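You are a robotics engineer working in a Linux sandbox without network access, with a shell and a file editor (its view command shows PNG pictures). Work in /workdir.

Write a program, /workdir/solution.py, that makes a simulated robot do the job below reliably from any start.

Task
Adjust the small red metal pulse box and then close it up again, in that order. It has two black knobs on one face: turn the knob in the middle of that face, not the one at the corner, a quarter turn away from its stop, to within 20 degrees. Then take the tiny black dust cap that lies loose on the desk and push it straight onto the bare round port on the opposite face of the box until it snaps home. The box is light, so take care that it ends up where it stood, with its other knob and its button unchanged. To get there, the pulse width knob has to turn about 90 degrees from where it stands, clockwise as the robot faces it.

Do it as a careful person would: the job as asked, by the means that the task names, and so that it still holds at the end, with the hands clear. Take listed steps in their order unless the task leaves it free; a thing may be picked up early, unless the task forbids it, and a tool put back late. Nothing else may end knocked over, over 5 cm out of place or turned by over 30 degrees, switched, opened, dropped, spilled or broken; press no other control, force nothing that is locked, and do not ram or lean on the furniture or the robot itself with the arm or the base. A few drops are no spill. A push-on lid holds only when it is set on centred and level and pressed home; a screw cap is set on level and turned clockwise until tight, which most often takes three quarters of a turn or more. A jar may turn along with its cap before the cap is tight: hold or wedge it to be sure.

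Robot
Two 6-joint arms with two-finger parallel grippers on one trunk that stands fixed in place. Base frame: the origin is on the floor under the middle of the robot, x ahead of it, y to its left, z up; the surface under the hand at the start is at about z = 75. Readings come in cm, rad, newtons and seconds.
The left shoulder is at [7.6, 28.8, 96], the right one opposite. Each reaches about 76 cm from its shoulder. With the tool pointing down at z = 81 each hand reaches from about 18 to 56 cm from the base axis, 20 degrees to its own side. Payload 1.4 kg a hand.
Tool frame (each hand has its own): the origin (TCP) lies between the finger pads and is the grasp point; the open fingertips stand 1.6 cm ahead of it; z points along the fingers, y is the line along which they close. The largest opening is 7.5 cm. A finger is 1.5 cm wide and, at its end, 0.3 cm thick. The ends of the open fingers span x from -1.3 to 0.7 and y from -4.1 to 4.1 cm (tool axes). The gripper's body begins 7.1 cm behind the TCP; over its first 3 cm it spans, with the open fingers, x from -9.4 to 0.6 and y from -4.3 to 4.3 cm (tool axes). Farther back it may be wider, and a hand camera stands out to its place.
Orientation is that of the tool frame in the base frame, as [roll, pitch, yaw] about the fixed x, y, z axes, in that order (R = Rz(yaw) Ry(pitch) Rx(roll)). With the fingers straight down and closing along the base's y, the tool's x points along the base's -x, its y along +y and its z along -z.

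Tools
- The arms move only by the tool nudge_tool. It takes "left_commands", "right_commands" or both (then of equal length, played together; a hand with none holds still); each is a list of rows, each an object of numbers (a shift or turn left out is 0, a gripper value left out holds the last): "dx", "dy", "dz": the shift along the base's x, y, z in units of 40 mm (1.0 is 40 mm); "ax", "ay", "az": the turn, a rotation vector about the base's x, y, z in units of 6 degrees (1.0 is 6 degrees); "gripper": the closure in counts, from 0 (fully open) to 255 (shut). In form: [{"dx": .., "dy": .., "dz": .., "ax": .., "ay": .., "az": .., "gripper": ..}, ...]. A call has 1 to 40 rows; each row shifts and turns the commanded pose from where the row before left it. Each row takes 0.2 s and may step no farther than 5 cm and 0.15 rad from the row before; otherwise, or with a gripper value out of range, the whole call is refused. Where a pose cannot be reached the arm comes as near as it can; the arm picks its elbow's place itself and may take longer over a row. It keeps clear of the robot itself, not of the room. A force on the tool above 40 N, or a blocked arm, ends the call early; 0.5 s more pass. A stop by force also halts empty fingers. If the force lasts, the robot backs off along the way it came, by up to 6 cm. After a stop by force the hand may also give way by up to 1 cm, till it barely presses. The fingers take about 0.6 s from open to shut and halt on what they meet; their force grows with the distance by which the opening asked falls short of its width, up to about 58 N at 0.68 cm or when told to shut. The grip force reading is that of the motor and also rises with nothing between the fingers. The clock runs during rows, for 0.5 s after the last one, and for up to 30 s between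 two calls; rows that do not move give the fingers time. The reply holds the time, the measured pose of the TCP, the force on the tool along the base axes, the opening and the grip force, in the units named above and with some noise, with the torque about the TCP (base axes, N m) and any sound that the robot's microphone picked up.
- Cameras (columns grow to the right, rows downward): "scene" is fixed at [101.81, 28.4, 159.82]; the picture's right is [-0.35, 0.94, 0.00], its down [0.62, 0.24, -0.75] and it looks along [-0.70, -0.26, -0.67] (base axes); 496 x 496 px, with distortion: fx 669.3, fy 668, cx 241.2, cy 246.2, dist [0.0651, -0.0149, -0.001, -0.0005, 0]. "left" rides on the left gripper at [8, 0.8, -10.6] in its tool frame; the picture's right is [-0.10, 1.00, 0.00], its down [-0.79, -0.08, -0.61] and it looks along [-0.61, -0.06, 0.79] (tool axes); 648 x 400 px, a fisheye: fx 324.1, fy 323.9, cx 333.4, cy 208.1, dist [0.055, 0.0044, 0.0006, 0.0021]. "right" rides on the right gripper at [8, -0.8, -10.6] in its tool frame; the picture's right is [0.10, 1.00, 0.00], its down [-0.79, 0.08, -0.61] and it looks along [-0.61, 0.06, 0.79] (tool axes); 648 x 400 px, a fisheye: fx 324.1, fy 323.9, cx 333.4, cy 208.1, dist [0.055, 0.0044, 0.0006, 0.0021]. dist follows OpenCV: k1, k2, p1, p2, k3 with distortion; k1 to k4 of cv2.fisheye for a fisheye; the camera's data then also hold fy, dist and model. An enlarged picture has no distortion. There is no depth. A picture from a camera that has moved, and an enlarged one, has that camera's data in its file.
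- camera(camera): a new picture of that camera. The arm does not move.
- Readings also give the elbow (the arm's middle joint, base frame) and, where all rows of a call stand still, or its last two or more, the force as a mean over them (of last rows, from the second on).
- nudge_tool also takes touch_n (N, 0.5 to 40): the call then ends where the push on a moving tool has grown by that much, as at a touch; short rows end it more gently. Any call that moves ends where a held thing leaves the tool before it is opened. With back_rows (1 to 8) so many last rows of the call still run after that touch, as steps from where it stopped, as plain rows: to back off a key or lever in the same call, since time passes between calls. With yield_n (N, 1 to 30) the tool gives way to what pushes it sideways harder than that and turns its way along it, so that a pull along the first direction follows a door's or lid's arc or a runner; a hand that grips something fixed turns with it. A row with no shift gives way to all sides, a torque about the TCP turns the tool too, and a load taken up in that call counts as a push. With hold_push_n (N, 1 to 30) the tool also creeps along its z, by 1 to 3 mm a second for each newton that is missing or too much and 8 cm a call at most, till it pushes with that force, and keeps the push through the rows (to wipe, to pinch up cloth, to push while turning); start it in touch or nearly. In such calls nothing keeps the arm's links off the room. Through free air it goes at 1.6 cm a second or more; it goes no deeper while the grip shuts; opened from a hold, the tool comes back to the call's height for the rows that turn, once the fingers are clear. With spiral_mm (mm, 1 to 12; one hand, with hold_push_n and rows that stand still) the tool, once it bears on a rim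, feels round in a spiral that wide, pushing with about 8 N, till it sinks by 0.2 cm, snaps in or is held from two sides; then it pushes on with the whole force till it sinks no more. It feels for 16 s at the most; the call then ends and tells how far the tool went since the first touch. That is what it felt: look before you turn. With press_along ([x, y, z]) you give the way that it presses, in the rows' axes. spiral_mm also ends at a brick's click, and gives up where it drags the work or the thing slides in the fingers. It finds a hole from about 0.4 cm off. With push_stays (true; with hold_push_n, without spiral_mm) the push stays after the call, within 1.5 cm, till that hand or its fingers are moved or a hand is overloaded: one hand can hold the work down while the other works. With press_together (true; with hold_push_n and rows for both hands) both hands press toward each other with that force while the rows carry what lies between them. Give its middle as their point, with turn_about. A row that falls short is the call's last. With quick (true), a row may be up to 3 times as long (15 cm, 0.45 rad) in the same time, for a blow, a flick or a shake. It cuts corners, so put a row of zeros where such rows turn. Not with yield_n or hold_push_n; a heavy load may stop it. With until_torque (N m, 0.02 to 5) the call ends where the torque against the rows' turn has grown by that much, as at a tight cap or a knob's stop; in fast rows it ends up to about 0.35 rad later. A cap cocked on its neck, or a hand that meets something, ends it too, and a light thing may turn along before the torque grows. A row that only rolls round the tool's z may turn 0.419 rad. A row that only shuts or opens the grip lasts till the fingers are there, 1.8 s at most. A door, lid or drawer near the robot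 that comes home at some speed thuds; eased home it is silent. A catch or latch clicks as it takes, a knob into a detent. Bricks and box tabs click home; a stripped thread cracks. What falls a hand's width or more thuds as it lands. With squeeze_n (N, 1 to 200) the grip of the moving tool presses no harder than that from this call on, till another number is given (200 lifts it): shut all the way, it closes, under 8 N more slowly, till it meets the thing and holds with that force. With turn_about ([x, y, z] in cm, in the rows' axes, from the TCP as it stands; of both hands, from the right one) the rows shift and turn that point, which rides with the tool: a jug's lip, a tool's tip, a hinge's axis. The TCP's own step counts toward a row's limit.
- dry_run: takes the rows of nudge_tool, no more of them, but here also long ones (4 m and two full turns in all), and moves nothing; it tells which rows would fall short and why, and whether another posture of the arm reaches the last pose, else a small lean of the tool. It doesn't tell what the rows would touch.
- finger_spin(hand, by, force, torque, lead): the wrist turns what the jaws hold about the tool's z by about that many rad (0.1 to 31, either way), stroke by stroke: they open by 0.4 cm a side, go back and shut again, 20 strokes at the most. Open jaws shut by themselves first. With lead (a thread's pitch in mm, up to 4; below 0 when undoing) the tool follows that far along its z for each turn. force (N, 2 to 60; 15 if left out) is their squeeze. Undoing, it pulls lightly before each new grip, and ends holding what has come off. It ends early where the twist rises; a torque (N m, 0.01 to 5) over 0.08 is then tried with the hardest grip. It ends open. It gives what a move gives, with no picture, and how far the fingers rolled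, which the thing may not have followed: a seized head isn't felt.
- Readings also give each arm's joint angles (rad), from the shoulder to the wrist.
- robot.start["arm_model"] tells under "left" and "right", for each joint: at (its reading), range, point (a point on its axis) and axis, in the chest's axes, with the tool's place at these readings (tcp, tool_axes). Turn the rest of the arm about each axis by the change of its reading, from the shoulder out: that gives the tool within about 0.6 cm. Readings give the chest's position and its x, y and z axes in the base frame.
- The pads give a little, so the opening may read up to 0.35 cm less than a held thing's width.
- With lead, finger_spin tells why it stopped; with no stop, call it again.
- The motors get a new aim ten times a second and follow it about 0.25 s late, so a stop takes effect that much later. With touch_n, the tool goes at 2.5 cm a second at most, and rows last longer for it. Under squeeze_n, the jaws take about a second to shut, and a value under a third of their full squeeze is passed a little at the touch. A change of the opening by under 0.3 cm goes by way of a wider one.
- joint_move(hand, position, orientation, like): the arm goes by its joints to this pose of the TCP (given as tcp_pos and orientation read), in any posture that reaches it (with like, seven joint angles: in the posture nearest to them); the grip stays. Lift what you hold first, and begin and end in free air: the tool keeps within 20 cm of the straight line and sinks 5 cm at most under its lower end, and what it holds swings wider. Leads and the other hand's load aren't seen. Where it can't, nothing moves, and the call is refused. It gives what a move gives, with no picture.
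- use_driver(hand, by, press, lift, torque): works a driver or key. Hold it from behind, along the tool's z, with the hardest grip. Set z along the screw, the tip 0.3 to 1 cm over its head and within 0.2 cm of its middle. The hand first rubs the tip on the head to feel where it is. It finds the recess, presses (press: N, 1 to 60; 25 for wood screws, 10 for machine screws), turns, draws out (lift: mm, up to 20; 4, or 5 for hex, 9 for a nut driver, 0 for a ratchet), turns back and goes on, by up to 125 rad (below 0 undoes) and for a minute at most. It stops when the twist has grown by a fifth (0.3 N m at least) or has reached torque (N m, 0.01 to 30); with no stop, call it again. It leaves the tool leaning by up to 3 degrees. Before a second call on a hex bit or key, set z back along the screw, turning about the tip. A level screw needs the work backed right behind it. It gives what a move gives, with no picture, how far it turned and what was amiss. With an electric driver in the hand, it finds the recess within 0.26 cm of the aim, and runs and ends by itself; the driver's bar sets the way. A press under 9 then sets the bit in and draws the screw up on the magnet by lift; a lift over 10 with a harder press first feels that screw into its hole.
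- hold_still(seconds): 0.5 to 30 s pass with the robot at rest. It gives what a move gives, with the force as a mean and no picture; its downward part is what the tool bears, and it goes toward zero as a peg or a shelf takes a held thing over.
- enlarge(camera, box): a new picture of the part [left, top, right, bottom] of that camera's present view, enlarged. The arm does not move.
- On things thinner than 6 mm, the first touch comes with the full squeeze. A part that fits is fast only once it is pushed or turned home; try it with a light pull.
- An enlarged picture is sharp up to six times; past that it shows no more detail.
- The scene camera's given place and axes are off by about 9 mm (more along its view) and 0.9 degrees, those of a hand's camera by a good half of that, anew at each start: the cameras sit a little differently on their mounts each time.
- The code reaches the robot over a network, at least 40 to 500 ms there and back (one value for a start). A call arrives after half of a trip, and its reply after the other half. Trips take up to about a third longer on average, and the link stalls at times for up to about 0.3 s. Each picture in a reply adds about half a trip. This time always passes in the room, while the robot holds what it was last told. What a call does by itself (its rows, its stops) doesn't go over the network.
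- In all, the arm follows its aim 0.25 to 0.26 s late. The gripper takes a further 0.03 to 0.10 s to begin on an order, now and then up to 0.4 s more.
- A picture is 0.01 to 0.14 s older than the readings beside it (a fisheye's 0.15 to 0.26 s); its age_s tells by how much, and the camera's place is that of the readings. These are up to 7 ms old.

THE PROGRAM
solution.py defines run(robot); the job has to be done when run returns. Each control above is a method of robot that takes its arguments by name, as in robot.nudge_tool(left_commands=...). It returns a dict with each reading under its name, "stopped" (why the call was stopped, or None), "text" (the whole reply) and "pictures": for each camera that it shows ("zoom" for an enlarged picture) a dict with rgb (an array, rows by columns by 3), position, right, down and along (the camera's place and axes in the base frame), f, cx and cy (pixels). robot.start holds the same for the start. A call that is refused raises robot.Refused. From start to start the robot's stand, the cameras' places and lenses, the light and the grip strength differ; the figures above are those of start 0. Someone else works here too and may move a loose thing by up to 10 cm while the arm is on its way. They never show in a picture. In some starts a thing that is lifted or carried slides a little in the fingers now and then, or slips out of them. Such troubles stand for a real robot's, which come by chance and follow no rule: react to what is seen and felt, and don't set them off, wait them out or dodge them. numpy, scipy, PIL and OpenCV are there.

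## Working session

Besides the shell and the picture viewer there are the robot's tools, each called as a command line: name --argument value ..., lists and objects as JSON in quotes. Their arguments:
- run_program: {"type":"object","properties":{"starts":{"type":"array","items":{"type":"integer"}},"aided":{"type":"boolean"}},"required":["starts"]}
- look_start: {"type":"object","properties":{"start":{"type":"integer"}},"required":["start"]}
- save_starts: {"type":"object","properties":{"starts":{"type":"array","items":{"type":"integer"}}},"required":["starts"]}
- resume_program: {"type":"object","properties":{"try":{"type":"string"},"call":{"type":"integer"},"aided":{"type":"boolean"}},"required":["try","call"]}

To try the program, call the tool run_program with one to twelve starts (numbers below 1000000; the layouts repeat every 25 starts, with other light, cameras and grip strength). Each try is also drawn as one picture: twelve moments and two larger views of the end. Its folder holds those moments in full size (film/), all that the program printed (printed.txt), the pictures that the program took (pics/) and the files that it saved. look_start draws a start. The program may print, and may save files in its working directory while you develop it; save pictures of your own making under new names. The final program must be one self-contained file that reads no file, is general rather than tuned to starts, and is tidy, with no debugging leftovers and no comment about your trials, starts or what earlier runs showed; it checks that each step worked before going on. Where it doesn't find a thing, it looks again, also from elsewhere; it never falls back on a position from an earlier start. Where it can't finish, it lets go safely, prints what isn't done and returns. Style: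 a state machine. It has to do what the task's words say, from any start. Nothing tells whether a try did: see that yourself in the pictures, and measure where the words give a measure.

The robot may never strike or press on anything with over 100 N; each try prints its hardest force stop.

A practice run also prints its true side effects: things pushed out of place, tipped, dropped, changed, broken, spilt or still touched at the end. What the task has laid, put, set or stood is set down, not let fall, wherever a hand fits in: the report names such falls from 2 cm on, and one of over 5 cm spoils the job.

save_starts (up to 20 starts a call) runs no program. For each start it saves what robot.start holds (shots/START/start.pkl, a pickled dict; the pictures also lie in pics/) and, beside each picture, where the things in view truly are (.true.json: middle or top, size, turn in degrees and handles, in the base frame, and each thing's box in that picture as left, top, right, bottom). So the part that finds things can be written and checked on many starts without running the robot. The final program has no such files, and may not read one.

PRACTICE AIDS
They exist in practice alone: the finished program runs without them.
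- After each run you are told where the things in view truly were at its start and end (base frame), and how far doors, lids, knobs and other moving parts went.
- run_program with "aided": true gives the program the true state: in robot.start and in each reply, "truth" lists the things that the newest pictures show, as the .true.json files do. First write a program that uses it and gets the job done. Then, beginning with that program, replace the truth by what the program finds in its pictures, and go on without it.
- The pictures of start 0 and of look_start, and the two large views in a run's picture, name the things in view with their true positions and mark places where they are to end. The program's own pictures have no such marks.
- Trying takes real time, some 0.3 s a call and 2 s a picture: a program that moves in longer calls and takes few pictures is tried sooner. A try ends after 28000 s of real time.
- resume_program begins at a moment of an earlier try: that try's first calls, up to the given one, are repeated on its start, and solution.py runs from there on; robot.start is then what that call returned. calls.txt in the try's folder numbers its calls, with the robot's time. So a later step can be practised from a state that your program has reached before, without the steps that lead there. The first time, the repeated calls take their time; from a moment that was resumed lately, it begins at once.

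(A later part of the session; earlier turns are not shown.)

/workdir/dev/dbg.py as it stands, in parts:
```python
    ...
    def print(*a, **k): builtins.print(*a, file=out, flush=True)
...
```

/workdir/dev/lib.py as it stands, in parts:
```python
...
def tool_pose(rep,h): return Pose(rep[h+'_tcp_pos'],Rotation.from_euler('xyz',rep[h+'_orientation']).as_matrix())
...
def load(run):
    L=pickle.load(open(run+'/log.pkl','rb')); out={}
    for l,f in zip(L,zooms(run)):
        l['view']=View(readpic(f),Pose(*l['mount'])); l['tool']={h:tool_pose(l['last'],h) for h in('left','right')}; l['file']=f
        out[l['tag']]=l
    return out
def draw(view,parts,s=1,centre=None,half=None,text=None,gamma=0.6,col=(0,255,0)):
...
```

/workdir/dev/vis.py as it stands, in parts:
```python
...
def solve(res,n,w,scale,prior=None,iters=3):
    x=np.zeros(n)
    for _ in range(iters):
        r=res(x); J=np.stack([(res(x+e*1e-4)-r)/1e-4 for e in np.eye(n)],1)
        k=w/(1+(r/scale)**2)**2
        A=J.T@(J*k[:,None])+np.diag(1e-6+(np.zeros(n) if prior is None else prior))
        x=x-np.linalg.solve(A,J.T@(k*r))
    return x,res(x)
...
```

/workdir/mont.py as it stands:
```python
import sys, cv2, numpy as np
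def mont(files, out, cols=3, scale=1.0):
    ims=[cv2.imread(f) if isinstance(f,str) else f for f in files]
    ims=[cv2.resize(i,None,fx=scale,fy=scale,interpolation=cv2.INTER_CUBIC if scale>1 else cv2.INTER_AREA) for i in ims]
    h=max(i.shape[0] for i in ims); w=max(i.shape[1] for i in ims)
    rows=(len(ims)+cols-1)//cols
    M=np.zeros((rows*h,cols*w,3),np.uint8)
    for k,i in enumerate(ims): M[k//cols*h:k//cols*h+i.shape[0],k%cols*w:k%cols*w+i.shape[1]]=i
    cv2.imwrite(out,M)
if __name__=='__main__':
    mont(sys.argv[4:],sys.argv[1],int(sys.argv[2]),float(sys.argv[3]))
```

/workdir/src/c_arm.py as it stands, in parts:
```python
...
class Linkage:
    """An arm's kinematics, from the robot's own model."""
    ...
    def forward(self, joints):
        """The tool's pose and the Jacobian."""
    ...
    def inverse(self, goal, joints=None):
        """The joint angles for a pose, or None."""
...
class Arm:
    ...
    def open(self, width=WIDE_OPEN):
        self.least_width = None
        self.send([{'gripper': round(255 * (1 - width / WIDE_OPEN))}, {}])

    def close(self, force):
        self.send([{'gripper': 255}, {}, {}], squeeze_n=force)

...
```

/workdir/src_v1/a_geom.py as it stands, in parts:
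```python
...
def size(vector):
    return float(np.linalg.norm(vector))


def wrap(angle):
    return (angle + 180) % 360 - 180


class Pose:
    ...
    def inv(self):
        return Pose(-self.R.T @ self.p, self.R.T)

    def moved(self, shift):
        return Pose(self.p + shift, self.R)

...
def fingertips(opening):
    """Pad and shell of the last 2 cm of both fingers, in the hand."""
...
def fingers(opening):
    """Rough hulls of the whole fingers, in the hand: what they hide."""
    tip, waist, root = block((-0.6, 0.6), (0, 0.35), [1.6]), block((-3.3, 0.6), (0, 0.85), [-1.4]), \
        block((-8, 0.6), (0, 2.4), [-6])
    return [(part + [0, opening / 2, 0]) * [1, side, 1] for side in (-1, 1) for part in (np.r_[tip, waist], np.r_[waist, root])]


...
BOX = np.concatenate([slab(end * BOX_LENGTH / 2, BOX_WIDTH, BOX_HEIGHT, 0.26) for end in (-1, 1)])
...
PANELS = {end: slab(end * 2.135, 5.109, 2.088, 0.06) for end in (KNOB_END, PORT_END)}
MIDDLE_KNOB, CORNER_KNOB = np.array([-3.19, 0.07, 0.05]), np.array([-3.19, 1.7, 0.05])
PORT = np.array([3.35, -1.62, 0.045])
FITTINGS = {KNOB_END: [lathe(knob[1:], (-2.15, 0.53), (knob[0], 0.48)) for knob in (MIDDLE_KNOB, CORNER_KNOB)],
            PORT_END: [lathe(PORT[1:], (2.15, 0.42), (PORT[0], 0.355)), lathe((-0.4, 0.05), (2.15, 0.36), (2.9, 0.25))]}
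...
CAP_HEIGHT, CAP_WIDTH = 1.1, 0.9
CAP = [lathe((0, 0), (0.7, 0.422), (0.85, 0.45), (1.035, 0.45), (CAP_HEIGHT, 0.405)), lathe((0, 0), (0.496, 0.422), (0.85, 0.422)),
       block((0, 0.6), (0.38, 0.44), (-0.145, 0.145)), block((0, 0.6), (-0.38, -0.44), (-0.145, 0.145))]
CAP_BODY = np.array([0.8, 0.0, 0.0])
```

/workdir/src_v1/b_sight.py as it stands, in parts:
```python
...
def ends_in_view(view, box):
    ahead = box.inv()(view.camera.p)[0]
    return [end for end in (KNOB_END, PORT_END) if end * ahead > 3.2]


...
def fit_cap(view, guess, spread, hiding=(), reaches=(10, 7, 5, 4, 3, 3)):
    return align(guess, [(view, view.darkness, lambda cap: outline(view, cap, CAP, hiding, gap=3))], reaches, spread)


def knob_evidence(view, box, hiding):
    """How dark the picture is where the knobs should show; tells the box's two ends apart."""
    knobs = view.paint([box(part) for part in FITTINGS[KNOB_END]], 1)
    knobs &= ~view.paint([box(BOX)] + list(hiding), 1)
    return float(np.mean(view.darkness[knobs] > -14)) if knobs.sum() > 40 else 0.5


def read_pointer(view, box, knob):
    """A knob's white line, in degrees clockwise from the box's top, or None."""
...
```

```bash
cd /workdir && cat > dev/jam.py <<'E'
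exec(open('/workdir/dev/lib.py').read())
run=glob.glob('/workdir/runs/'+sys.argv[1])[0]; L=load(run); ims=[]
held=None
for t,l in L.items():
    if 'see_held_cap' in l['where']:
        f=max([x for x in l['fits'] if x[0]=='cap'],key=lambda x:x[3]); held=Pose(f[1],f[2])
    if str(t) in sys.argv[2].split(','):
        f=max([x for x in l['fits'] if x[0]=='box'],key=lambda x:x[3]); b=Pose(f[1],f[2]); c=b.inv()@held
        tr={x['name']:x for x in l['truth']}
        print(t,(c.p-PORT).round(2),'axis',np.degrees(c.R[1:,0]).round(1),'legs',c.R[:,1].round(2),[(tr[n]['centre'],tr[n]['yaw'],tr[n]['tilt']) for n in('pulse box dust cap','pulse box fibre port') if n in tr])
        for parts in ([],[held(x) for x in CAP]+[b(x) for x in FITTINGS[1]]):
            ims.append(draw(l['view'],parts,s=2,centre=held.p,half=200,text=str(t),gamma=0.45))
mont(ims,'/workdir/v/a.png',4,0.9)
E
python dev/jam.py 019_start7 199,205,221,253,383,385
```

```text
199 [-0.41 -0.07  0.14] axis [-1.2  2.1] legs [0.   0.91 0.42] [([39.2, -9.6, 81.9], 46.0, 52), ([39.2, -10.2, 81.3], -155.0, 53)]
205 [-0.45 -0.06  0.09] axis [-1.8  3.4] legs [-0.    0.86  0.51] [([39.3, -9.8, 81.7], 50.0, 51), ([39.3, -10.4, 81.3], -155.0, 54)]
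221 [-0.53 -0.03  0.02] axis [-3.  6.] legs [-0.02  0.79  0.61] [([39.8, -10.5, 81.4], 57.0, 50), ([39.8, -11.0, 81.0], -155.0, 55)]
253 [-0.58 -0.05 -0.03] axis [-5.9 10.9] legs [-0.06  0.71  0.7 ] [([41.2, -12.3, 80.5], 63.0, 51), ([41.2, -12.8, 80.2], -156.0, 60)]
383 [-0.56 -0.02  0.02] axis [-1.  -0.2] legs [0.02 0.91 0.42] [([39.0, -9.5, 81.6], 39.0, 54), ([39.1, -10.0, 81.3], -155.0, 55)]
385 [-0.69 -0.01  0.03] axis [-1.1 -0.3] legs [0.02 0.91 0.42] [([39.1, -9.6, 81.5], 39.0, 54), ([39.1, -10.0, 81.3], -155.0, 55)]
```

View /workdir/v/a.png

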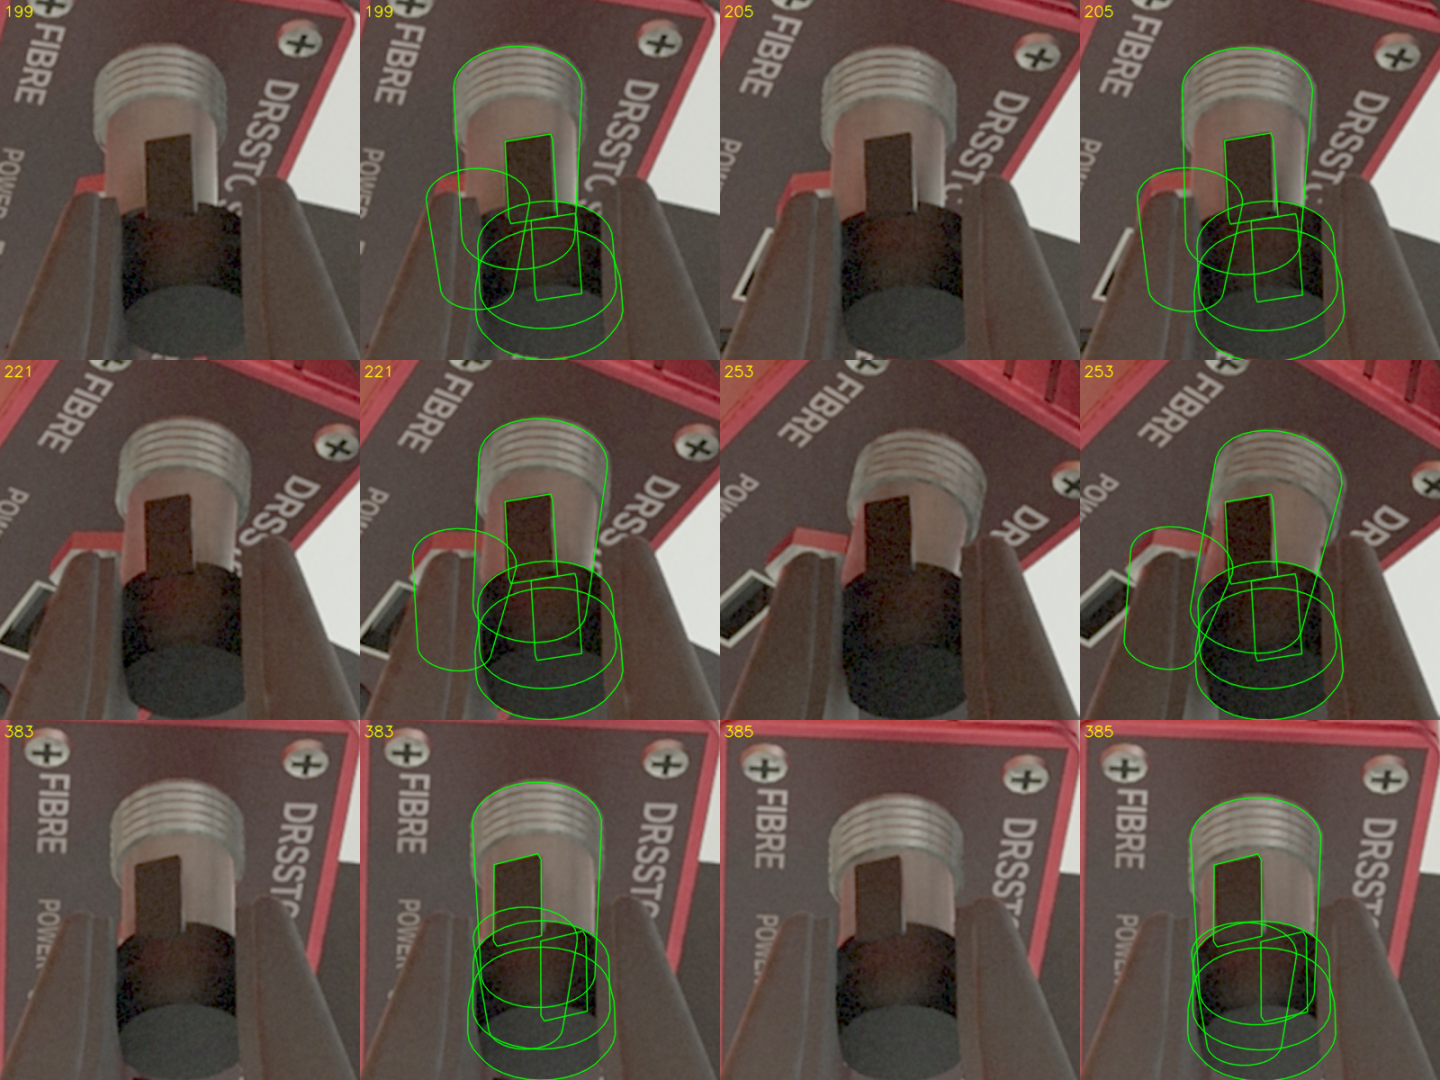

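```bash
cd /workdir && cat > dev/steps.py <<'E'
exec(open('/workdir/dev/lib.py').read())
def steps(run):
    st=pickle.load(open(f"/workdir/shots/{int(run.split('start')[-1])}/start.pkl",'rb'))
    K=Linkage(st,'left'); L=pickle.load(open(run+'/log.pkl','rb')); held=None; prev=None; out=[]
    for l in L:
        if l['h']!='left': continue
        tool=tool_pose(l['last'],'left'); q=K.inverse(tool,np.array(l['last']['left_joint angles'])[K.MOVING])
        if 'see_held_cap' in l['where']:
            f=max([x for x in l['fits'] if x[0]=='cap'],key=lambda x:x[3]); held=Pose(f[1],f[2]); prev=None; continue
        if 'push_cap' not in l['where'] and 'line_up' not in l['where'] and 'let_go_of_cap' not in l['where']: prev=None; continue
        if held is None: continue
        f=max([x for x in l['fits'] if x[0]=='box'],key=lambda x:x[3]); box=Pose(f[1],f[2])
        gap,*aside=box.inv()(held.p)-PORT; aside=np.array(aside)
        allowed = 0.07 + 0.3 * max(gap - 0.1, 0) if gap > -0.1 else 0.12
        advance = max(0.15, gap / 2.5) if size(aside) < allowed else 0
        point,miss,way=held.p, -box.R[:, 1:] @ np.where(np.abs(aside) > 0.03, aside, 0), -box.R[:, 0]
        tool, jacobian = K.forward(q)
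        across = np.eye(3) - np.outer(way, way)
        full=tool.R.T @ (jacobian[:3] + np.cross(jacobian[3:].T, tool.R @ point).T)
        levers = across @ full
        pair = max(([3, 5], [4, 5]), key=lambda two: size(np.cross(*levers[:, two].T)))
        change = np.linalg.solve(jacobian, np.r_[tool.R @ way * advance, 0, 0, 0])
        change[pair] += np.linalg.lstsq(levers[:, pair], across @ miss, rcond=None)[0]
        now=dict(q=q,change=change,at=np.r_[gap,aside],lev=box.R.T@full,adv=advance,tag=l['tag'],right=tool_pose(l['last'],'right').p,done='let_go_of_cap' in l['where'])
        if prev is not None and 'line_up' not in l['where']: out.append((prev,now))
        prev=now
    return out
if __name__=='__main__':
    np.set_printoptions(precision=2,suppress=True,linewidth=200)
    S=steps(glob.glob('/workdir/runs/'+sys.argv[1])[0]); print(S[0][0]['lev'].round(0))
    for a,b in S[:int(sys.argv[2])]:
        dq=b['q']-a['q']
        print(a['tag'],a['at'],'adv %.2f'%a['adv'],'want',(a['change']*1e3).round().astype(int),'err',((dq-a['change'])*1e3).round().astype(int),'->',b['at'],'pred',a['at']+a['lev']@dq)
E
python dev/steps.py 019_start7 36
```

```text
[[-17. -20.   3.   0.  -2.   0.]
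 [ 48.  -6.   8.   3. -19.   1.]
 [ -2. -45. -47. -23.  -2.  -5.]]
115 [ 1.12 -0.16  0.22] adv 0.45 want [  6  15 -11  -9  -2  58] err [ 1 -1 -5  4  3 -3] -> [ 0.67 -0.04  0.24] pred [ 0.68 -0.04  0.23]
117 [ 0.67 -0.04  0.24] adv 0.27 want [ 3  9 -7 -5  3 55] err [ 1  3 -8 -3  3  0] -> [ 0.26 -0.05  0.31] pred [ 0.29 -0.1   0.29]
119 [ 0.26 -0.05  0.31] adv 0.00 want [ 0  0  0  0  1 68] err [ 1  0 -1 -1  3 -1] -> [0.33 0.1  0.03] pred [ 0.25 -0.04  0.09]
121 [0.33 0.1  0.03] adv 0.15 want [ 2  5 -4 -3  7  7] err [-1  1 -5 -1 -2  1] -> [ 0.05 -0.17  0.26] pred [ 0.15 -0.07  0.22]
123 [ 0.05 -0.17  0.26] adv 0.00 want [ 0  0  0  0 -5 60] err [ 2  2 -1 -7  1 -3] -> [0.1  0.09 0.1 ] pred [-0.01  0.04  0.14]
125 [0.1  0.09 0.1 ] adv 0.00 want [ 0  0  0  0  6 20] err [ 4  1 -1  0  6  4] -> [-0.13  0.03 -0.04] pred [-0.01  0.05 -0.06]
127 [-0.13  0.03 -0.04] adv 0.15 want [ 2  5 -4 -2  2 -8] err [ -2   2 -13   4   3  -2] -> [-0.32 -0.23  0.42] pred [-0.33 -0.25  0.44]
133 [1.2  0.05 0.02] adv 0.48 want [  6  17 -12  -9   7   5] err [-2  1  4 -8 -3  9] -> [ 0.81 -0.11 -0.01] pred [ 0.74 -0.01 -0.09]
135 [ 0.81 -0.11 -0.01] adv 0.33 want [ 4 11 -9 -6 -3  7] err [ 2  0 -9 -1  0  4] -> [0.42 0.04 0.4 ] pred [0.43 0.02 0.4 ]
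137 [0.42 0.04 0.4 ] adv 0.00 want [ 0  0  0  0  5 86] err [ 1  2 -1 -3  6 -1] -> [ 0.32 -0.02  0.02] pred [ 0.34 -0.11  0.01]
139 [ 0.32 -0.02  0.02] adv 0.15 want [ 2  5 -4 -3  1  2] err [ -2  -4 -10   8  -2  -3] -> [ 0.22 -0.14  0.5 ] pred [ 0.25 -0.13  0.52]
141 [ 0.22 -0.14  0.5 ] adv 0.00 want [  0   0   0   0  -2 111] err [ 0  3 -2 -2  6 -2] -> [ 0.25  0.   -0.06] pred [ 0.13 -0.15 -0.03]
143 [ 0.25  0.   -0.06] adv 0.15 want [  2   5  -4  -3   1 -11] err [ 1  0 -9 -4  0  1] -> [-0.04 -0.21  0.49] pred [ 0.05 -0.05  0.49]
149 [ 1.14  0.36 -0.08] adv 0.46 want [  6  16 -12  -9  22 -19] err [ 0 -3  5 -3  1 -2] -> [ 0.87 -0.22  0.05] pred [ 0.73  0.03 -0.03]
151 [ 0.87 -0.22  0.05] adv 0.35 want [ 5 12 -9 -6 -8 21] err [-1  4 -6  6 -3 -3] -> [ 0.44 -0.01 -0.06] pred [ 0.48 -0.04 -0.01]
153 [ 0.44 -0.01 -0.06] adv 0.18 want [  2   6  -5  -3   1 -11] err [ 2  3 -3 -4 -1  6] -> [0.15 0.11 0.08] pred [0.17 0.04 0.05]
155 [0.15 0.11 0.08] adv 0.00 want [ 0  0  0  0  6 16] err [-1  0 -4 -1 -6 -6] -> [0.13 0.06 0.21] pred [0.14 0.03 0.24]
157 [0.13 0.06 0.21] adv 0.00 want [ 0  0  0  0  4 44] err [ 3  1  1 -9 10  4] -> [ 0.18 -0.02  0.1 ] pred [ 0.05 -0.08  0.1 ]
159 [ 0.18 -0.02  0.1 ] adv 0.00 want [ 0  0  0  0  1 22] err [ 0  0 -2  1 -3  1] -> [ 0.08 -0.1   0.09] pred [0.17 0.03 0.08]
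161 [ 0.08 -0.1   0.09] adv 0.00 want [ 0  0  0  0 -4 22] err [-1  0  1  6 -1 -8] -> [ 0.09  0.04 -0.18] pred [ 0.1  -0.01 -0.17]
163 [ 0.09  0.04 -0.18] adv 0.00 want [  0   0   0   0   0 -39] err [ 1  1 -2  4 -1  6] -> [ 0.08  0.01 -0.04] pred [ 0.05  0.05 -0.07]
165 [ 0.08  0.01 -0.04] adv 0.15 want [ 2  5 -4 -2  1 -7] err [-2 -2 -6  3  1  1] -> [-0.08 -0.09  0.24] pred [-0.02 -0.11  0.31]
167 [-0.08 -0.09  0.24] adv 0.00 want [ 0  0  0  0 -2 55] err [ -1   3  -3 -12  -3   2] -> [-0.16 -0.04  0.28] pred [-0.13 -0.07  0.26]
173 [1.13 0.16 0.03] adv 0.45 want [  6  16 -12  -9  13   9] err [  0   3   6 -14  -6   5] -> [ 0.78 -0.16 -0.07] pred [ 0.63  0.1  -0.13]
175 [ 0.78 -0.16 -0.07] adv 0.31 want [ 4 11 -8 -6 -6 -8] err [ 2 -1 -3 -4  5  2] -> [0.43 0.01 0.26] pred [ 0.45 -0.01  0.25]
177 [0.43 0.01 0.26] adv 0.00 want [ 0  0  0  0  2 56] err [-1  0 -3  2 -2 -3] -> [0.37 0.09 0.12] pred [ 0.45 -0.02  0.13]
179 [0.37 0.09 0.12] adv 0.15 want [ 2  5 -4 -3  7 26] err [ 0 -3  0 -6  6  2] -> [ 0.29 -0.15  0.22] pred [ 0.25 -0.09  0.24]
181 [ 0.29 -0.15  0.22] adv 0.00 want [ 0  0  0  0 -5 52] err [-1  2 -3  3  0 -2] -> [ 0.26 -0.02  0.  ] pred [ 0.27 -0.07 -0.  ]
183 [ 0.26 -0.02  0.  ] adv 0.15 want [ 2  5 -4 -3  2  2] err [-3  0 -1  5 -2 -4] -> [ 0.1  -0.08 -0.03] pred [ 0.15 -0.11 -0.02]
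185 [ 0.1  -0.08 -0.03] adv 0.00 want [ 0  0  0  0 -4  1] err [1 0 0 0 3 1] -> [ 0.19  0.03 -0.04] pred [ 0.07 -0.01 -0.02]
187 [ 0.19  0.03 -0.04] adv 0.15 want [ 2  5 -4 -3  1 -8] err [-1  1  1 -6 -4  7] -> [-0.   -0.04  0.07] pred [0.04 0.07 0.03]
189 [-0.   -0.04  0.07] adv 0.00 want [ 0  0  0  0 -1 15] err [ 0  1 -3  1 -1  1] -> [-0.02  0.01  0.1 ] pred [-0.03  0.    0.09]
191 [-0.02  0.01  0.1 ] adv 0.00 want [ 0  0  0  0  1 22] err [-1  3 -2  1 -3 -8] -> [-0.06  0.06 -0.01] pred [-0.07  0.01 -0.03]
193 [-0.06  0.06 -0.01] adv 0.15 want [ 2  5 -4 -2  5  1] err [  1  -3   4 -10   3   6] -> [-0.23  0.04  0.11] pred [-0.16  0.01  0.16]
195 [-0.23  0.04  0.11] adv 0.15 want [ 2  5 -4 -2  5 25] err [-2  1 -1 -9 -2  6] -> [-0.35 -0.06  0.18] pred [-0.37 -0.09  0.18]
197 [-0.35 -0.06  0.18] adv 0.00 want [ 0  0  0  0  0 42] err [  1   2 -10   9   0  -1] -> [-0.41 -0.07  0.14] pred [-0.45  0.    0.17]
```

```bash
cd /workdir && cat > dev/steps2.py <<'E'
import sys; sys.argv=sys.argv+['x']
src=open('/workdir/dev/steps.py').read().split("if __name__")[0]; exec(src)
np.set_printoptions(precision=1,suppress=True,linewidth=200)
A=[];B=[]
for run in sorted(glob.glob('/workdir/runs/'+sys.argv[1]+'*')):
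    S=steps(run); r0=S[0][0]['right']
    free=[(a,b) for a,b in S if size(b['right']-a['right'])<0.03 and b['at'][0]>-0.3]
    e=np.array([(b['q']-a['q']-a['change'])*1e3 for a,b in free if a['adv']>0]); z=np.array([(b['q']-a['q']-a['change'])*1e3 for a,b in free if a['adv']==0]+[np.zeros(6)])
    A+=list(e); B+=list(z[:-1])
    print(run[-7:],len(S),'adv mean',e.mean(0),'sd',e.std(0),'| hold rms',np.sqrt((z**2).mean(0)),'| shove at snap %.2f'%size(S[-1][1]['right']-[a for a,b in S if a['at'][0]>0.2][-1]['right']), 'lev x',S[0][0]['lev'][0].round(0),'z',S[0][0]['lev'][2].round(0))
print(np.mean(A,0),np.std(A,0),np.sqrt(np.mean(np.square(B),0)))
E
python dev/steps2.py 019; python dev/steps2.py 018
```

```text
_start1 15 adv mean [ 0.5 -0.3 -2.3 -0.7  1.   2.9] sd [2.1 2.2 2.  8.1 3.4 3. ] | hold rms [0.7 2.  2.6 5.1 2.7 5.4] | shove at snap 0.18 lev x [-12. -18.   7.  -0.  -2.  -0.] z [ -2. -46. -49. -25.  -1.  -5.]
start10 20 adv mean [ -2.9 -10.9   6.7   0.8  -2.1  -1.8] sd [ 7.  20.8 18.2  8.2  7.5 11.5] | hold rms [0.6 1.6 3.6 7.8 2.3 6.9] | shove at snap 0.09 lev x [-17. -16.   7.  -0.  -2.  -0.] z [ -3. -46. -46. -23.  -1.  -5.]
start11 66 adv mean [-0.8  1.3  0.7 -2.2 -0.6 -1.3] sd [1.3 2.6 1.4 5.7 2.9 3.9] | hold rms [1.3 1.8 2.5 2.9 5.3 6.7] | shove at snap 2.50 lev x [ -9. -15.   9.   2.  -4.   0.] z [  9. -43. -44. -22.  -8.  -5.]
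start12 12 adv mean [ -3.6 -17.4  12.9  -3.   -3.3   0.9] sd [ 4.4 32.4 23.7 11.3  4.2  3.9] | hold rms [1.6 1.1 3.3 3.6 3.1 2.1] | shove at snap 0.10 lev x [ -3. -10.  16.   0.  -2.   0.] z [  3. -41. -45. -26.  -2.  -5.]
start13 14 adv mean [ 0.5  8.  -4.  -5.1 -0.2  0.7] sd [2.  1.  0.6 9.7 3.9 2.7] | hold rms [0.7 2.6 3.3 3.1 1.2 4.2] | shove at snap 0.14 lev x [-18. -14.   9.  -1.  -2.  -0.] z [ -6. -47. -45. -23.   0.  -5.]
start14 13 adv mean [ -3.4 -10.3   8.6   2.9  -3.4  -3.2] sd [ 5.2 28.4 16.8 14.1  4.5  7.2] | hold rms [0.5 1.6 3.1 1.6 2.  2.1] | shove at snap 0.10 lev x [ -7. -16.   9.  -0.  -2.  -0.] z [  4. -43. -47. -25.  -4.  -5.]
_start2 20 adv mean [ -2.1 -15.4   8.6   5.6  -1.6  -6.1] sd [ 3.4 27.2 21.9  6.2  3.3  5.2] | hold rms [1.5 2.  2.  5.8 3.7 3.2] | shove at snap 0.25 lev x [ -8. -15.  10.   1.  -1.   0.] z [  2. -43. -48. -25.  -3.  -5.]
_start3 20 adv mean [-2.  -3.2  7.1  0.7 -2.6 -2.2] sd [ 2.9 22.2 20.   3.9  5.2  3.8] | hold rms [1.5 1.5 1.7 4.3 3.4 2.4] | shove at snap 0.06 lev x [-4. -9. 16.  1. -2.  0.] z [  2. -43. -45. -26.  -2.  -5.]
_start5 13 adv mean [ -2.7 -11.9   6.6   3.4  -0.6  -4.3] sd [ 4.5 25.5 20.6  6.4  2.2  6.7] | hold rms [0.8 2.1 1.5 4.8 2.2 3.5] | shove at snap 0.07 lev x [-10. -15.   9.   1.  -2.   0.] z [  7. -44. -46. -24.  -5.  -5.]
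_start7 110 adv mean [-0.3  0.2 -1.5 -1.8  0.   0.7] sd [1.4 2.4 4.6 5.5 3.  5. ] | hold rms [1.4 2.1 3.3 4.7 4.  4.3] | shove at snap 0.25 lev x [-17. -20.   3.   0.  -2.   0.] z [ -2. -45. -47. -23.  -2.  -5.]
_start8 11 adv mean [ -0.9 -17.1  12.1   0.1  -0.3   2.9] sd [ 1.6 29.8 21.4  7.4  3.5  2.5] | hold rms [0.9 1.6 1.2 1.2 0.3 0.3] | shove at snap 0.13 lev x [ -2. -17.   8.   0.  -2.  -0.] z [  8. -43. -49. -26.  -4.  -5.]
_start9 20 adv mean [-0.8  1.5 -2.5  0.7 -1.   0.1] sd [1.  1.8 3.9 4.8 1.7 3.3] | hold rms [1.5 2.4 3.7 3.9 3.7 2.4] | shove at snap 0.20 lev x [ -7. -15.  10.   0.  -2.  -0.] z [  3. -42. -47. -25.  -4.  -5.]
[-1.2 -3.7  2.3 -0.4 -0.9 -0.5] [ 3.3 17.6 13.9  7.5  4.   5.8] [1.4 2.1 3.2 5.1 3.7 4.5]
_start0 10 adv mean [ -3.3 -11.9   7.5   1.3  -1.   -3. ] sd [ 7.1 26.3 16.9 11.8  4.7  6.6] | hold rms [0.9 1.4 1.6 3.3 2.  3.7] | shove at snap 0.06 lev x [-11. -14.   9.  -1.  -2.  -0.] z [ -1. -40. -46. -24.  -2.  -4.]
_start4 28 adv mean [-1.2 -4.1  1.4 -0.  -0.5 -0.8] sd [ 6.  13.2 13.1  7.7  6.1  6.5] | hold rms [1.7 2.2 3.4 4.1 4.  4.6] | shove at snap 0.12 lev x [-18. -17.   6.  -0.  -2.   0.] z [ -4. -45. -47. -23.  -1.  -5.]
_start6 20 adv mean [-0.5  2.3 -0.1 -1.2  1.8 -0.6] sd [2.1 3.6 2.4 4.9 3.8 4.4] | hold rms [2.1 2.6 2.  3.2 3.3 2. ] | shove at snap 0.15 lev x [ -4. -12.  14.   1.  -2.   0.] z [  3. -42. -47. -26.  -3.  -5.]
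[-1.4 -3.6  2.1 -0.1  0.1 -1.1] [ 5.5 15.9 12.2  8.1  5.3  6. ] [2.  2.5 3.  3.9 3.9 3.9]
```

```bash
cd /workdir && for s in 2 3 7 8; do echo "=== $s"; grep -A12 -m1 "left the tool" runs/019_start$s/out.txt | grep -v "^ *box\|^ *fin" | cut -c1-330; done
```

```text
=== 2
      .82 t156 r n30 [36.39 -9.35 79.67] F[-2.0, -1.3, 0.9] w0.0 g38.5 q[29 42 91 49 79  1]   stopped in row 9 (right hand): the held thing left the tool; the commanded pose is now the measured one
Setback: the right hand lost what it held.
      .83 t158 r n2 [36.49 -9.32 79.76] F[-3.0, -0.9, -0.5] w7.5 g0.0 q[29 42 91 49 79  1]  [0] 
      .84 t160 r n7 [36.55 -9.32 84.8 ] F[0.4, 0.5, -2.8] w7.5 g0.1 q[29 38 86 59 79  1]   
   survey 85 right
   look 86 right run/run/find_box  widt=88.8 cap[52.0, 9.6, 76.8] y179.0 t1 box[37.2, -8.5, 76.1] y13.0 t0 rate=0.0
      .87 t165 r n7 [36.73 -8.1  83.38] F[0.1, 0.4, 1.4] w7.5 g0.0 q[32 38 88 54 87 20]   
   look 88 right take_box/see_standing_box/see_box  widt=88.8 cap[52.0, 9.6, 76.8] y179.0 t1 box[37.2, -8.5, 76.1] y13.0 t0 rate=0.0
      .89 t167 r n5 [36.24 -8.21 79.64] F[0.9, 1.3, 1.8] w7.5 g0.1 q[32 42 91 48 87 20]   
   look 90 right take_box/see_standing_box/see_box  widt=88.8 cap[52.0, 9.6, 76.8] y179.0 t1 box[37.2, -8.5, 76.1] y13.0 t0 rate=0.0
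=== 3
      .17 t30 r n23 [32.3  -6.88 79.38] F[3.1, 1.4, -1.9] w0.0 g40.8 q[ 32  37 101  44  81  43]   stopped in row 7 (right hand): the held thing left the tool; the commanded pose is now the measured one
Setback: the right hand lost what it held.
      .18 t31 r n2 [32.23 -6.86 79.4 ] F[3.1, 1.6, 0.1] w7.5 g0.0 q[ 32  38 101  44  80  43]  [0] 
      .19 t33 r n7 [32.19 -6.9  84.99] F[0.0, 0.3, -2.1] w7.5 g0.1 q[32 32 97 55 81 42]   
   survey 20 right
   look 21 right run/run/find_box  widt=0.0 box[32.7, -10.1, 76.1] y-1.0 t0 rate=0.0 cap[47.0, 10.0, 75.5] y180.0 t0
      .22 t38 l n4 [32.77 16.87 87.72] F[-2.5, 1.9, 0.3] w7.5 g0.1 q[ 23  19 106  56  90  23]   
      .23 t40 r n8 [32.61 -8.29 83.44] F[1.0, -1.1, -0.5] w7.5 g0.1 q[ 34  26 107  43  87  36]   
   look 24 right take_box/see_standing_box/see_box  widt=0.0 box[32.7, -10.1, 76.1] y-1.0 t0 rate=0.0 cap[47.0, 10.0, 75.5] y180.0 t0
      .25 t43 r n5 [32.23 -8.5  80.13] F[1.4, 0.9, 1.4] w7.5 g0.0 q[ 33  30 110  36  87  35]   
=== 7
      .91 t154 r n3 [ 37.64 -12.23  79.33] F[0.6, 0.0, 0.6] w0.0 g38.5 q[26 38 98 43 90 24]   stopped in row 1 (right hand): the held thing left the tool; the commanded pose is now the measured one
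Setback: the right hand lost what it held.
      .92 t155 r n2 [ 37.67 -12.22  79.33] F[2.5, 0.7, 0.5] w7.45 g0.1 q[26 38 98 43 90 24]  [0] 
      .93 t157 r n7 [ 37.49 -12.34  84.77] F[-3.9, -1.4, -1.9] w7.45 g0.1 q[26 33 93 53 90 24]   
   survey 94 right
   look 95 right run/run/find_box  widt=89.8 cap[52.3, 4.9, 77.4] y-179.0 t1 box[37.9, -13.1, 76.1] y0.0 t0 rate=0.0
      .96 t161 r n3 [ 38.23 -12.24  83.11] F[-1.5, 0.2, 2.7] w7.45 g0.2 q[26 34 95 49 90 25]   
   look 97 right take_box/see_standing_box/see_box  widt=89.8 cap[52.3, 4.9, 77.4] y-179.0 t1 box[37.9, -13.1, 76.1] y0.0 t0 rate=0.0
      .98 t164 r n5 [ 37.79 -12.4   79.62] F[0.3, 0.8, 2.0] w7.45 g0.1 q[26 37 98 42 90 25]   
   look 99 right take_box/see_standing_box/see_box  widt=89.8 cap[52.3, 4.9, 77.4] y-179.0 t1 box[37.9, -13.1, 76.1] y0.0 t0 rate=0.0
=== 8
      .13 t24 r n6 [37.8  -7.22 79.41] F[0.9, -0.6, -0.1] w0.0 g43.5 q[33 42 90 46 91 33]   stopped in row 6 (right hand): the held thing left the tool; the commanded pose is now the measured one
Setback: the right hand lost what it held.
      .14 t25 r n2 [37.79 -7.21 79.41] F[0.4, -0.7, 0.0] w7.46 g0.1 q[33 42 90 46 91 33]  [0] 
      .15 t28 r n7 [37.71 -7.33 84.86] F[-0.5, 0.5, -2.9] w7.46 g0.0 q[32 37 85 56 91 33]   
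   survey 16 right
   look 17 right run/run/find_box  widt=0.0 box[38.3, -8.2, 76.1] y0.0 t0 rate=0.0
      .18 t31 l n2 [33.17 17.4  88.47] F[1.9, -1.5, -1.6] w7.49 g0.0 q[ 22  17 106  55  90  22]   
      .19 t32 r n3 [38.63 -7.39 83.4 ] F[0.9, 0.9, 0.4] w7.46 g0.0 q[32 39 86 53 92 32]   
   look 20 right take_box/see_standing_box/see_box  widt=0.0 box[38.3, -8.2, 76.1] y0.0 t0 rate=0.0
      .21 t35 r n5 [38.3  -7.59 79.74] F[-2.9, -1.0, 2.2] w7.46 g0.0 q[32 42 90 45 91 32]   
```

```bash
cd /workdir
cat > dev/t1.py <<'E'
exec(open('/workdir/dev/lib.py').read())
for run in sorted(glob.glob('/workdir/runs/01[89]*')):
    L=load(run); o=''
    for t,l in L.items():
        if l['h']=='right' and 'see_standing_box' in l['where']:
            f=max([x for x in l['fits'] if x[0]=='box'],key=lambda x:x[3]); b=Pose(f[1],f[2])
            tr=[x['now'] for x in l['truth'] if x['name']=='pulse width knob']
            r=read_pointer(l['view'],b,MIDDLE_KNOB)
            o+=f" {b.inv().p[2]:.0f}:"+('--' if r is None else f"{wrap(r+135-(tr[0] if tr else 0)):.0f}")+f"/{knob_evidence(l['view'],b,fingers(7.5)):.1f}"
    print(run[-7:],o)
E
python dev/t1.py
```

```text
_start0  7:-1/1.0 4:2/1.0 1:-2/1.0 1:1/1.0 7:5/1.0 4:3/1.0 1:4/1.0 1:4/1.0
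_start4  7:-15/1.0 3:0/1.0 1:1/1.0 1:2/1.0 1:1/1.0 7:3/1.0 3:2/1.0 1:3/1.0 1:4/1.0 7:3/1.0 4:5/1.0 1:1/1.0 1:5/1.0
_start6  6:-3/1.0 4:4/1.0 1:1/1.0 1:4/1.0 7:5/1.0 3:3/1.0 1:2/1.0 1:2/1.0
_start1  7:-5/1.0 4:-1/1.0 1:-2/1.0 1:2/1.0 7:6/1.0 4:4/1.0 1:5/1.0 1:3/1.0
start10  7:-1/1.0 4:-2/1.0 1:-2/1.0 2:-0/1.0 7:-1/1.0 4:-4/1.0 1:-1/1.0 1:-1/1.0 1:3/1.0 7:8/1.0 3:2/1.0 1:4/1.0 1:2/1.0
start11  6:-4/1.0 4:0/1.0 1:-2/1.0 1:-2/1.0 1:-1/1.0 2:4/1.0 7:7/1.0 4:3/1.0 1:3/1.0
start12  6:-2/1.0 4:3/1.0 1:-2/1.0 1:4/1.0 7:3/1.0 4:2/1.0 1:3/1.0 1:1/1.0
start13  8:-6/0.9 3:-1/1.0 1:-0/1.0 1:0/1.0 1:5/1.0 7:8/1.0 4:3/1.0 1:4/1.0 1:6/1.0
start14  7:-1/1.0 4:-1/1.0 1:0/1.0 1:1/1.0 7:6/1.0 4:3/1.0 1:4/1.0 1:4/1.0 1:4/1.0 1:2/1.0
_start2  7:-7/1.0 3:1/1.0 1:0/1.0 1:2/1.0 7:5/1.0 4:3/1.0 1:3/1.0 7:5/1.0 3:2/1.0 1:2/1.0 1:3/1.0
_start3  7:-5/1.0 4:-0/1.0 1:-3/1.0 7:-2/1.0 4:0/1.0 1:0/1.0 1:2/1.0 7:5/1.0 4:--/1.0 1:4/1.0 1:4/1.0
_start5  7:1/1.0 4:-3/1.0 1:-0/1.0 2:1/1.0 7:2/1.0 4:2/1.0 1:4/1.0 1:0/1.0
_start7  8:-5/1.0 4:-2/1.0 1:-3/1.0 1:2/1.0 7:6/1.0 4:1/1.0 1:4/1.0 7:--/1.0 4:2/1.0 1:1/1.0 1:7/1.0 7:7/1.0 4:4/1.0 1:2/1.0 1:6/1.0
_start8  8:--/1.0 3:-1/1.0 1:-0/1.0 7:1/1.0 3:2/1.0 1:-0/1.0 1:4/1.0 7:5/1.0 4:2/1.0 1:6/1.0 1:3/1.0
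_start9  6:-5/1.0 4:1/1.0 1:-0/1.0 1:2/1.0 7:5/1.0 4:3/1.0 1:2/1.0 1:1/1.0
```

```bash
cd /workdir && cat > dev/t2.py <<'E'
exec(open('/workdir/dev/lib.py').read())
import time
ims=[]
for run in sorted(glob.glob('/workdir/runs/01[89]*')):
    L=load(run); txt=open(run+'/out.txt').read().split('\n')
    t=[t for t,l in L.items() if 'see_held_cap' in l['where']][0]
    prev=max(x for x in L if x<t); l=L[prev]
    f=max([x for x in l['fits'] if x[0]=='cap'],key=lambda x:x[3]); cap=l['tool']['left']@Pose(f[1],f[2])
    line=[x for x in txt if x.strip().startswith(f'.{prev+1} ')][0]; p=np.array(line.split('[')[1].split(']')[0].split(),float)
    g=Pose(p,l['tool']['left'].R).inv()@cap; g=g.moved([0,-g(CAP_BODY)[1],0])
    v=L[t]['view']; hid=fingertips(CAP_WIDTH); t0=time.time()
    fits=[fit_cap(v,g.moved([dx,0,dz]),(0.1,0.1,0.1,20,5,5),hid) for dx,dz in ((0,0),(.09,.07),(-.09,-.07),(.18,.14),(-.18,-.14),(.27,.21),(-.27,-.21))]
    c,s=max(fits,key=lambda f:f[1])
    print(run[-7:],'moved',(p-l['tool']['left'].p).round(2),'guess',g.p.round(2),'fit',c,[round(f[1],2) for f in fits],round(time.time()-t0,2))
E
python dev/t2.py
```

```text
_start0 moved [-0.01 -0.08  0.  ] guess [0.15 0.01 2.21] fit <[ 0.16 -0.    2.19] [-58.1  83.2  82.9]> [0.87, 0.87, 0.23, 0.16, 0.22, 0.06, 0.07] 0.2
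_start4 moved [-0.01  0.   -0.02] guess [0.19 0.   2.13] fit <[0.2  0.02 2.13] [-57.7  85.6  80.8]> [0.89, 0.25, 0.3, 0.17, 0.18, 0.04, 0.14] 0.14
_start6 moved [ 0.03 -0.01 -0.02] guess [0.22 0.02 2.15] fit <[0.2  0.04 2.18] [-61.5  84.9  84.5]> [0.87, 0.87, 0.26, 0.14, 0.19, 0.15, 0.1] 0.15
_start1 moved [ 0.01  0.   -0.05] guess [ 0.23 -0.    2.25] fit <[ 0.23 -0.    2.25] [-57.7  84.9  80.4]> [0.86, 0.28, 0.26, 0.12, 0.16, 0.06, 0.08] 0.14
start10 moved [-0.11  0.04 -0.3 ] guess [0.18 0.01 1.95] fit <[0.23 0.01 2.03] [-57.1  85.8  81.7]> [0.89, 0.89, 0.23, 0.21, 0.15, 0.16, 0.02] 0.15
start11 moved [ 0.24 -0.07  0.25] guess [0.65 0.02 2.33] fit <[0.52 0.   2.27] [-62.7  79.6  91.1]> [0.25, 0.13, 0.92, 0.06, 0.92, 0.01, 0.18] 0.18
start12 moved [ 0.01  0.01 -0.01] guess [0.28 0.   2.25] fit <[0.26 0.02 2.23] [-58.5  85.5  82. ]> [0.83, 0.21, 0.83, 0.12, 0.17, 0.05, 0.06] 0.2
start13 moved [-0.06 -0.04 -0.23] guess [ 0.13 -0.01  1.96] fit <[0.13 0.   1.94] [-55.1  87.4  79.5]> [0.93, 0.29, 0.32, 0.13, 0.17, 0.04, 0.08] 0.14
start14 moved [-0.02 -0.03 -0.04] guess [0.15 0.   2.18] fit <[ 0.17 -0.01  2.17] [-59.8  81.8  85.9]> [0.75, 0.31, 0.2, 0.17, 0.2, 0.09, 0.1] 0.17
_start2 moved [ 0.12 -0.08  0.02] guess [0.35 0.02 2.3 ] fit <[0.32 0.04 2.32] [-62.5  83.9  83.4]> [0.82, 0.42, 0.23, 0.15, 0.16, 0.07, 0.11] 0.14
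_start3 moved [ 0.03  0.05 -0.04] guess [0.3  0.02 2.17] fit <[ 0.27 -0.    2.19] [ 51.9  88.6 -74.9]> [0.82, 0.22, 0.83, 0.15, 0.18, 0.04, 0.1] 0.15
_start5 moved [-0.03  0.01 -0.16] guess [0.12 0.01 2.08] fit <[0.1  0.04 2.03] [-61.3  83.6  83.8]> [0.82, 0.19, 0.82, 0.12, 0.15, 0.05, 0.14] 0.13
_start7 moved [ 0.12 -0.04  0.37] guess [ 0.39 -0.    2.46] fit <[0.21 0.   2.18] [-55.9  87.   79.4]> [0.1, 0.03, 0.19, 0.0, 0.85, 0.01, 0.85] 0.14
_start8 moved [ 0.17 -0.1   0.01] guess [0.49 0.01 2.13] fit <[0.46 0.02 2.16] [-60.  83.  85.]> [0.88, 0.24, 0.88, 0.19, 0.16, 0.15, 0.09] 0.19
_start9 moved [-0.02  0.01 -0.04] guess [0.3  0.02 2.2 ] fit <[ 0.31 -0.    2.22] [-60.2  82.2  87.3]> [0.75, 0.75, 0.25, 0.21, 0.23, 0.15, 0.09] 0.2
```

```bash
cd /workdir && python - <<'E'
import pickle,glob,numpy as np,collections
for run in sorted(glob.glob('runs/01[89]*')):
    L=pickle.load(open(run+'/log.pkl','rb')); D=collections.defaultdict(list)
    for l in L:
        for k in('box','fin'):
            f=[x[3] for x in l['fits'] if x[0]==k]
            if f: D[l['h'][0]+':'+([w for w in l['where'] if w.startswith('see_') and w!='see_box'] or l['where'][-1:])[0].replace('see_','').replace('_box','')].append((max(f),l['tag']))
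    print(run[-7:],'  '.join(f"{k} {min(v)[0]:.2f}@{min(v)[1]}/{np.median([x[0] for x in v]):.2f}" for k,v in D.items()))
E
grep -n -B8 "Setback" runs/018_start4/out.txt | cut -c1-160
```

```text
_start0 r:find 0.84@2/0.84  r:calibrate 1.00@6/1.00  r:standing 0.84@78/0.89  l:calibrate 0.99@15/0.99  r:held 0.87@85/0.88  l:presented 0.77@102/0.90
_start4 r:find 0.84@2/0.84  r:calibrate 1.00@6/1.00  r:standing 0.82@7/0.92  l:calibrate 0.98@17/0.98  r:held 0.91@118/0.94  l:presented 0.58@113/0.98
_start6 r:find 0.83@2/0.83  r:calibrate 1.00@6/1.00  r:standing 0.84@74/0.90  l:calibrate 1.00@15/1.00  r:held 0.87@49/0.90  l:presented 0.87@44/0.95
_start1 r:find 0.83@2/0.83  r:calibrate 1.00@6/1.00  r:standing 0.86@7/0.92  l:calibrate 0.99@15/0.99  r:held 0.89@16/0.90  l:presented 0.67@122/0.92
start10 r:find 0.76@2/0.76  r:calibrate 1.00@6/1.00  r:standing 0.85@26/0.89  l:calibrate 0.99@15/0.99  r:held 0.83@105/0.85  l:presented 0.75@128/0.88
start11 r:find 0.87@2/0.87  r:calibrate 1.00@6/1.00  r:standing 0.84@82/0.90  l:calibrate 1.00@19/1.00  r:held 0.84@57/0.93  l:presented 0.84@142/0.95
start12 r:find 0.78@2/0.78  r:calibrate 1.00@6/1.00  r:standing 0.79@94/0.85  l:calibrate 1.00@15/1.00  r:held 0.78@140/0.84  l:presented 0.83@22/0.89
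start13 r:find 0.89@2/0.89  r:calibrate 0.71@6/0.71  r:standing 0.84@7/0.94  l:calibrate 1.00@17/1.00  r:held 0.87@129/0.92  l:presented 0.75@101/0.92
start14 r:find 0.88@2/0.88  r:calibrate 0.95@6/0.95  r:standing 0.83@7/0.93  l:calibrate 1.00@15/1.00  r:held 0.89@84/0.91  l:presented 0.75@122/0.90
_start2 r:find 0.81@86/0.83  r:calibrate 0.90@6/0.90  r:standing 0.84@7/0.90  l:calibrate 1.00@15/1.00  r:held 0.78@97/0.90  l:presented 0.70@128/0.91
_start3 r:find 0.77@2/0.78  r:calibrate 0.85@6/0.85  r:standing 0.81@7/0.87  l:calibrate 1.00@15/1.00  r:held 0.81@161/0.85  l:presented 0.80@59/0.95
_start5 r:find 0.88@2/0.88  r:calibrate 0.96@6/0.96  r:standing 0.81@9/0.88  l:calibrate 1.00@15/1.00  r:held 0.85@53/0.96  l:presented 0.74@102/0.89
_start7 r:find 0.82@95/0.82  r:calibrate 0.88@6/0.88  r:standing 0.82@263/0.89  l:calibrate 1.00@15/1.00  r:held 0.72@90/0.83  l:presented 0.69@121/0.89
_start8 r:find 0.84@2/0.85  r:calibrate 0.98@6/0.98  r:standing 0.81@142/0.89  l:calibrate 1.00@28/1.00  r:held 0.77@138/0.92  l:presented 0.66@43/0.90
_start9 r:find 0.77@2/0.77  r:calibrate 0.99@6/0.99  r:standing 0.79@148/0.87  l:calibrate 1.00@15/1.00  r:held 0.66@85/0.86  l:presented 0.65@118/0.84
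187-      .110 t211 l n2 [38.71 -7.47 83.07] F[-0.5, 2.1, 1.9] w0.75 g45.6 q[ 38  36 123 -32  42 -74]   
188-   look 111 left push_cap/see_presented_box/see_box  widt=90.1 box[38.6, -12.9, 80.1] y108.0 t36 cap[39.2, -9.3, 82.4] y41.0 t54 rate=0.0
189-     box <[ 5.46 -2.06  0.39] [ 71.1 -73.2 -95.1]> 0.99
190-port 0.01 [0.04 0.43] [ 38.8  -12.71  80.7 ]
191-      .112 t213 l n4 [38.62 -7.3  82.62] F[-3.6, 2.7, 2.3] w0.75 g45.3 q[ 38  36 122 -32  43 -69]   
192-   look 113 left push_cap/see_presented_box/see_box  widt=90.1 box[38.6, -12.9, 80.1] y108.0 t36 cap[39.1, -9.1, 81.9] y45.0 t52 rate=0.0
193-     box <[ 5.43 -2.12 -0.  ] [ 76.7 -71.3 -97.7]> 0.58
194-     box <[ 5.43 -2.12 -0.01] [ 76.6 -71.2 -97.8]> 0.58
195:Setback: the left camera does not show the box clearly.
```

```bash
cd /workdir && cat > dev/pick.py <<'E'
# pick.py run:tag ... : raw picture, tint and overlay
exec(open('/workdir/dev/lib.py').read())
ims=[]
for a in sys.argv[1:]:
    r,t=a.split(':'); l=load(glob.glob('/workdir/runs/'+r)[0])[int(t)]; v=l['view']
    f=max([x for x in l['fits'] if x[0]=='box'],key=lambda x:x[3]); b=Pose(f[1],f[2])
    ims.append(draw(v,[b(x) for x in [BOX]+[PANELS[e] for e in ends_in_view(v,b)]],text=f'{a} {f[3]:.2f}'))
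    ims.append(cv2.cvtColor(np.clip(v.tint*12+40,0,255).astype('u1'),cv2.COLOR_GRAY2BGR))
mont(ims,'/workdir/v/a.png',4,0.6)
E
python dev/pick.py 018_start4:113 019_start1:122 019_start8:43 019_start9:118 019_start9:85 019_start2:128
```

```text
(no output)
```

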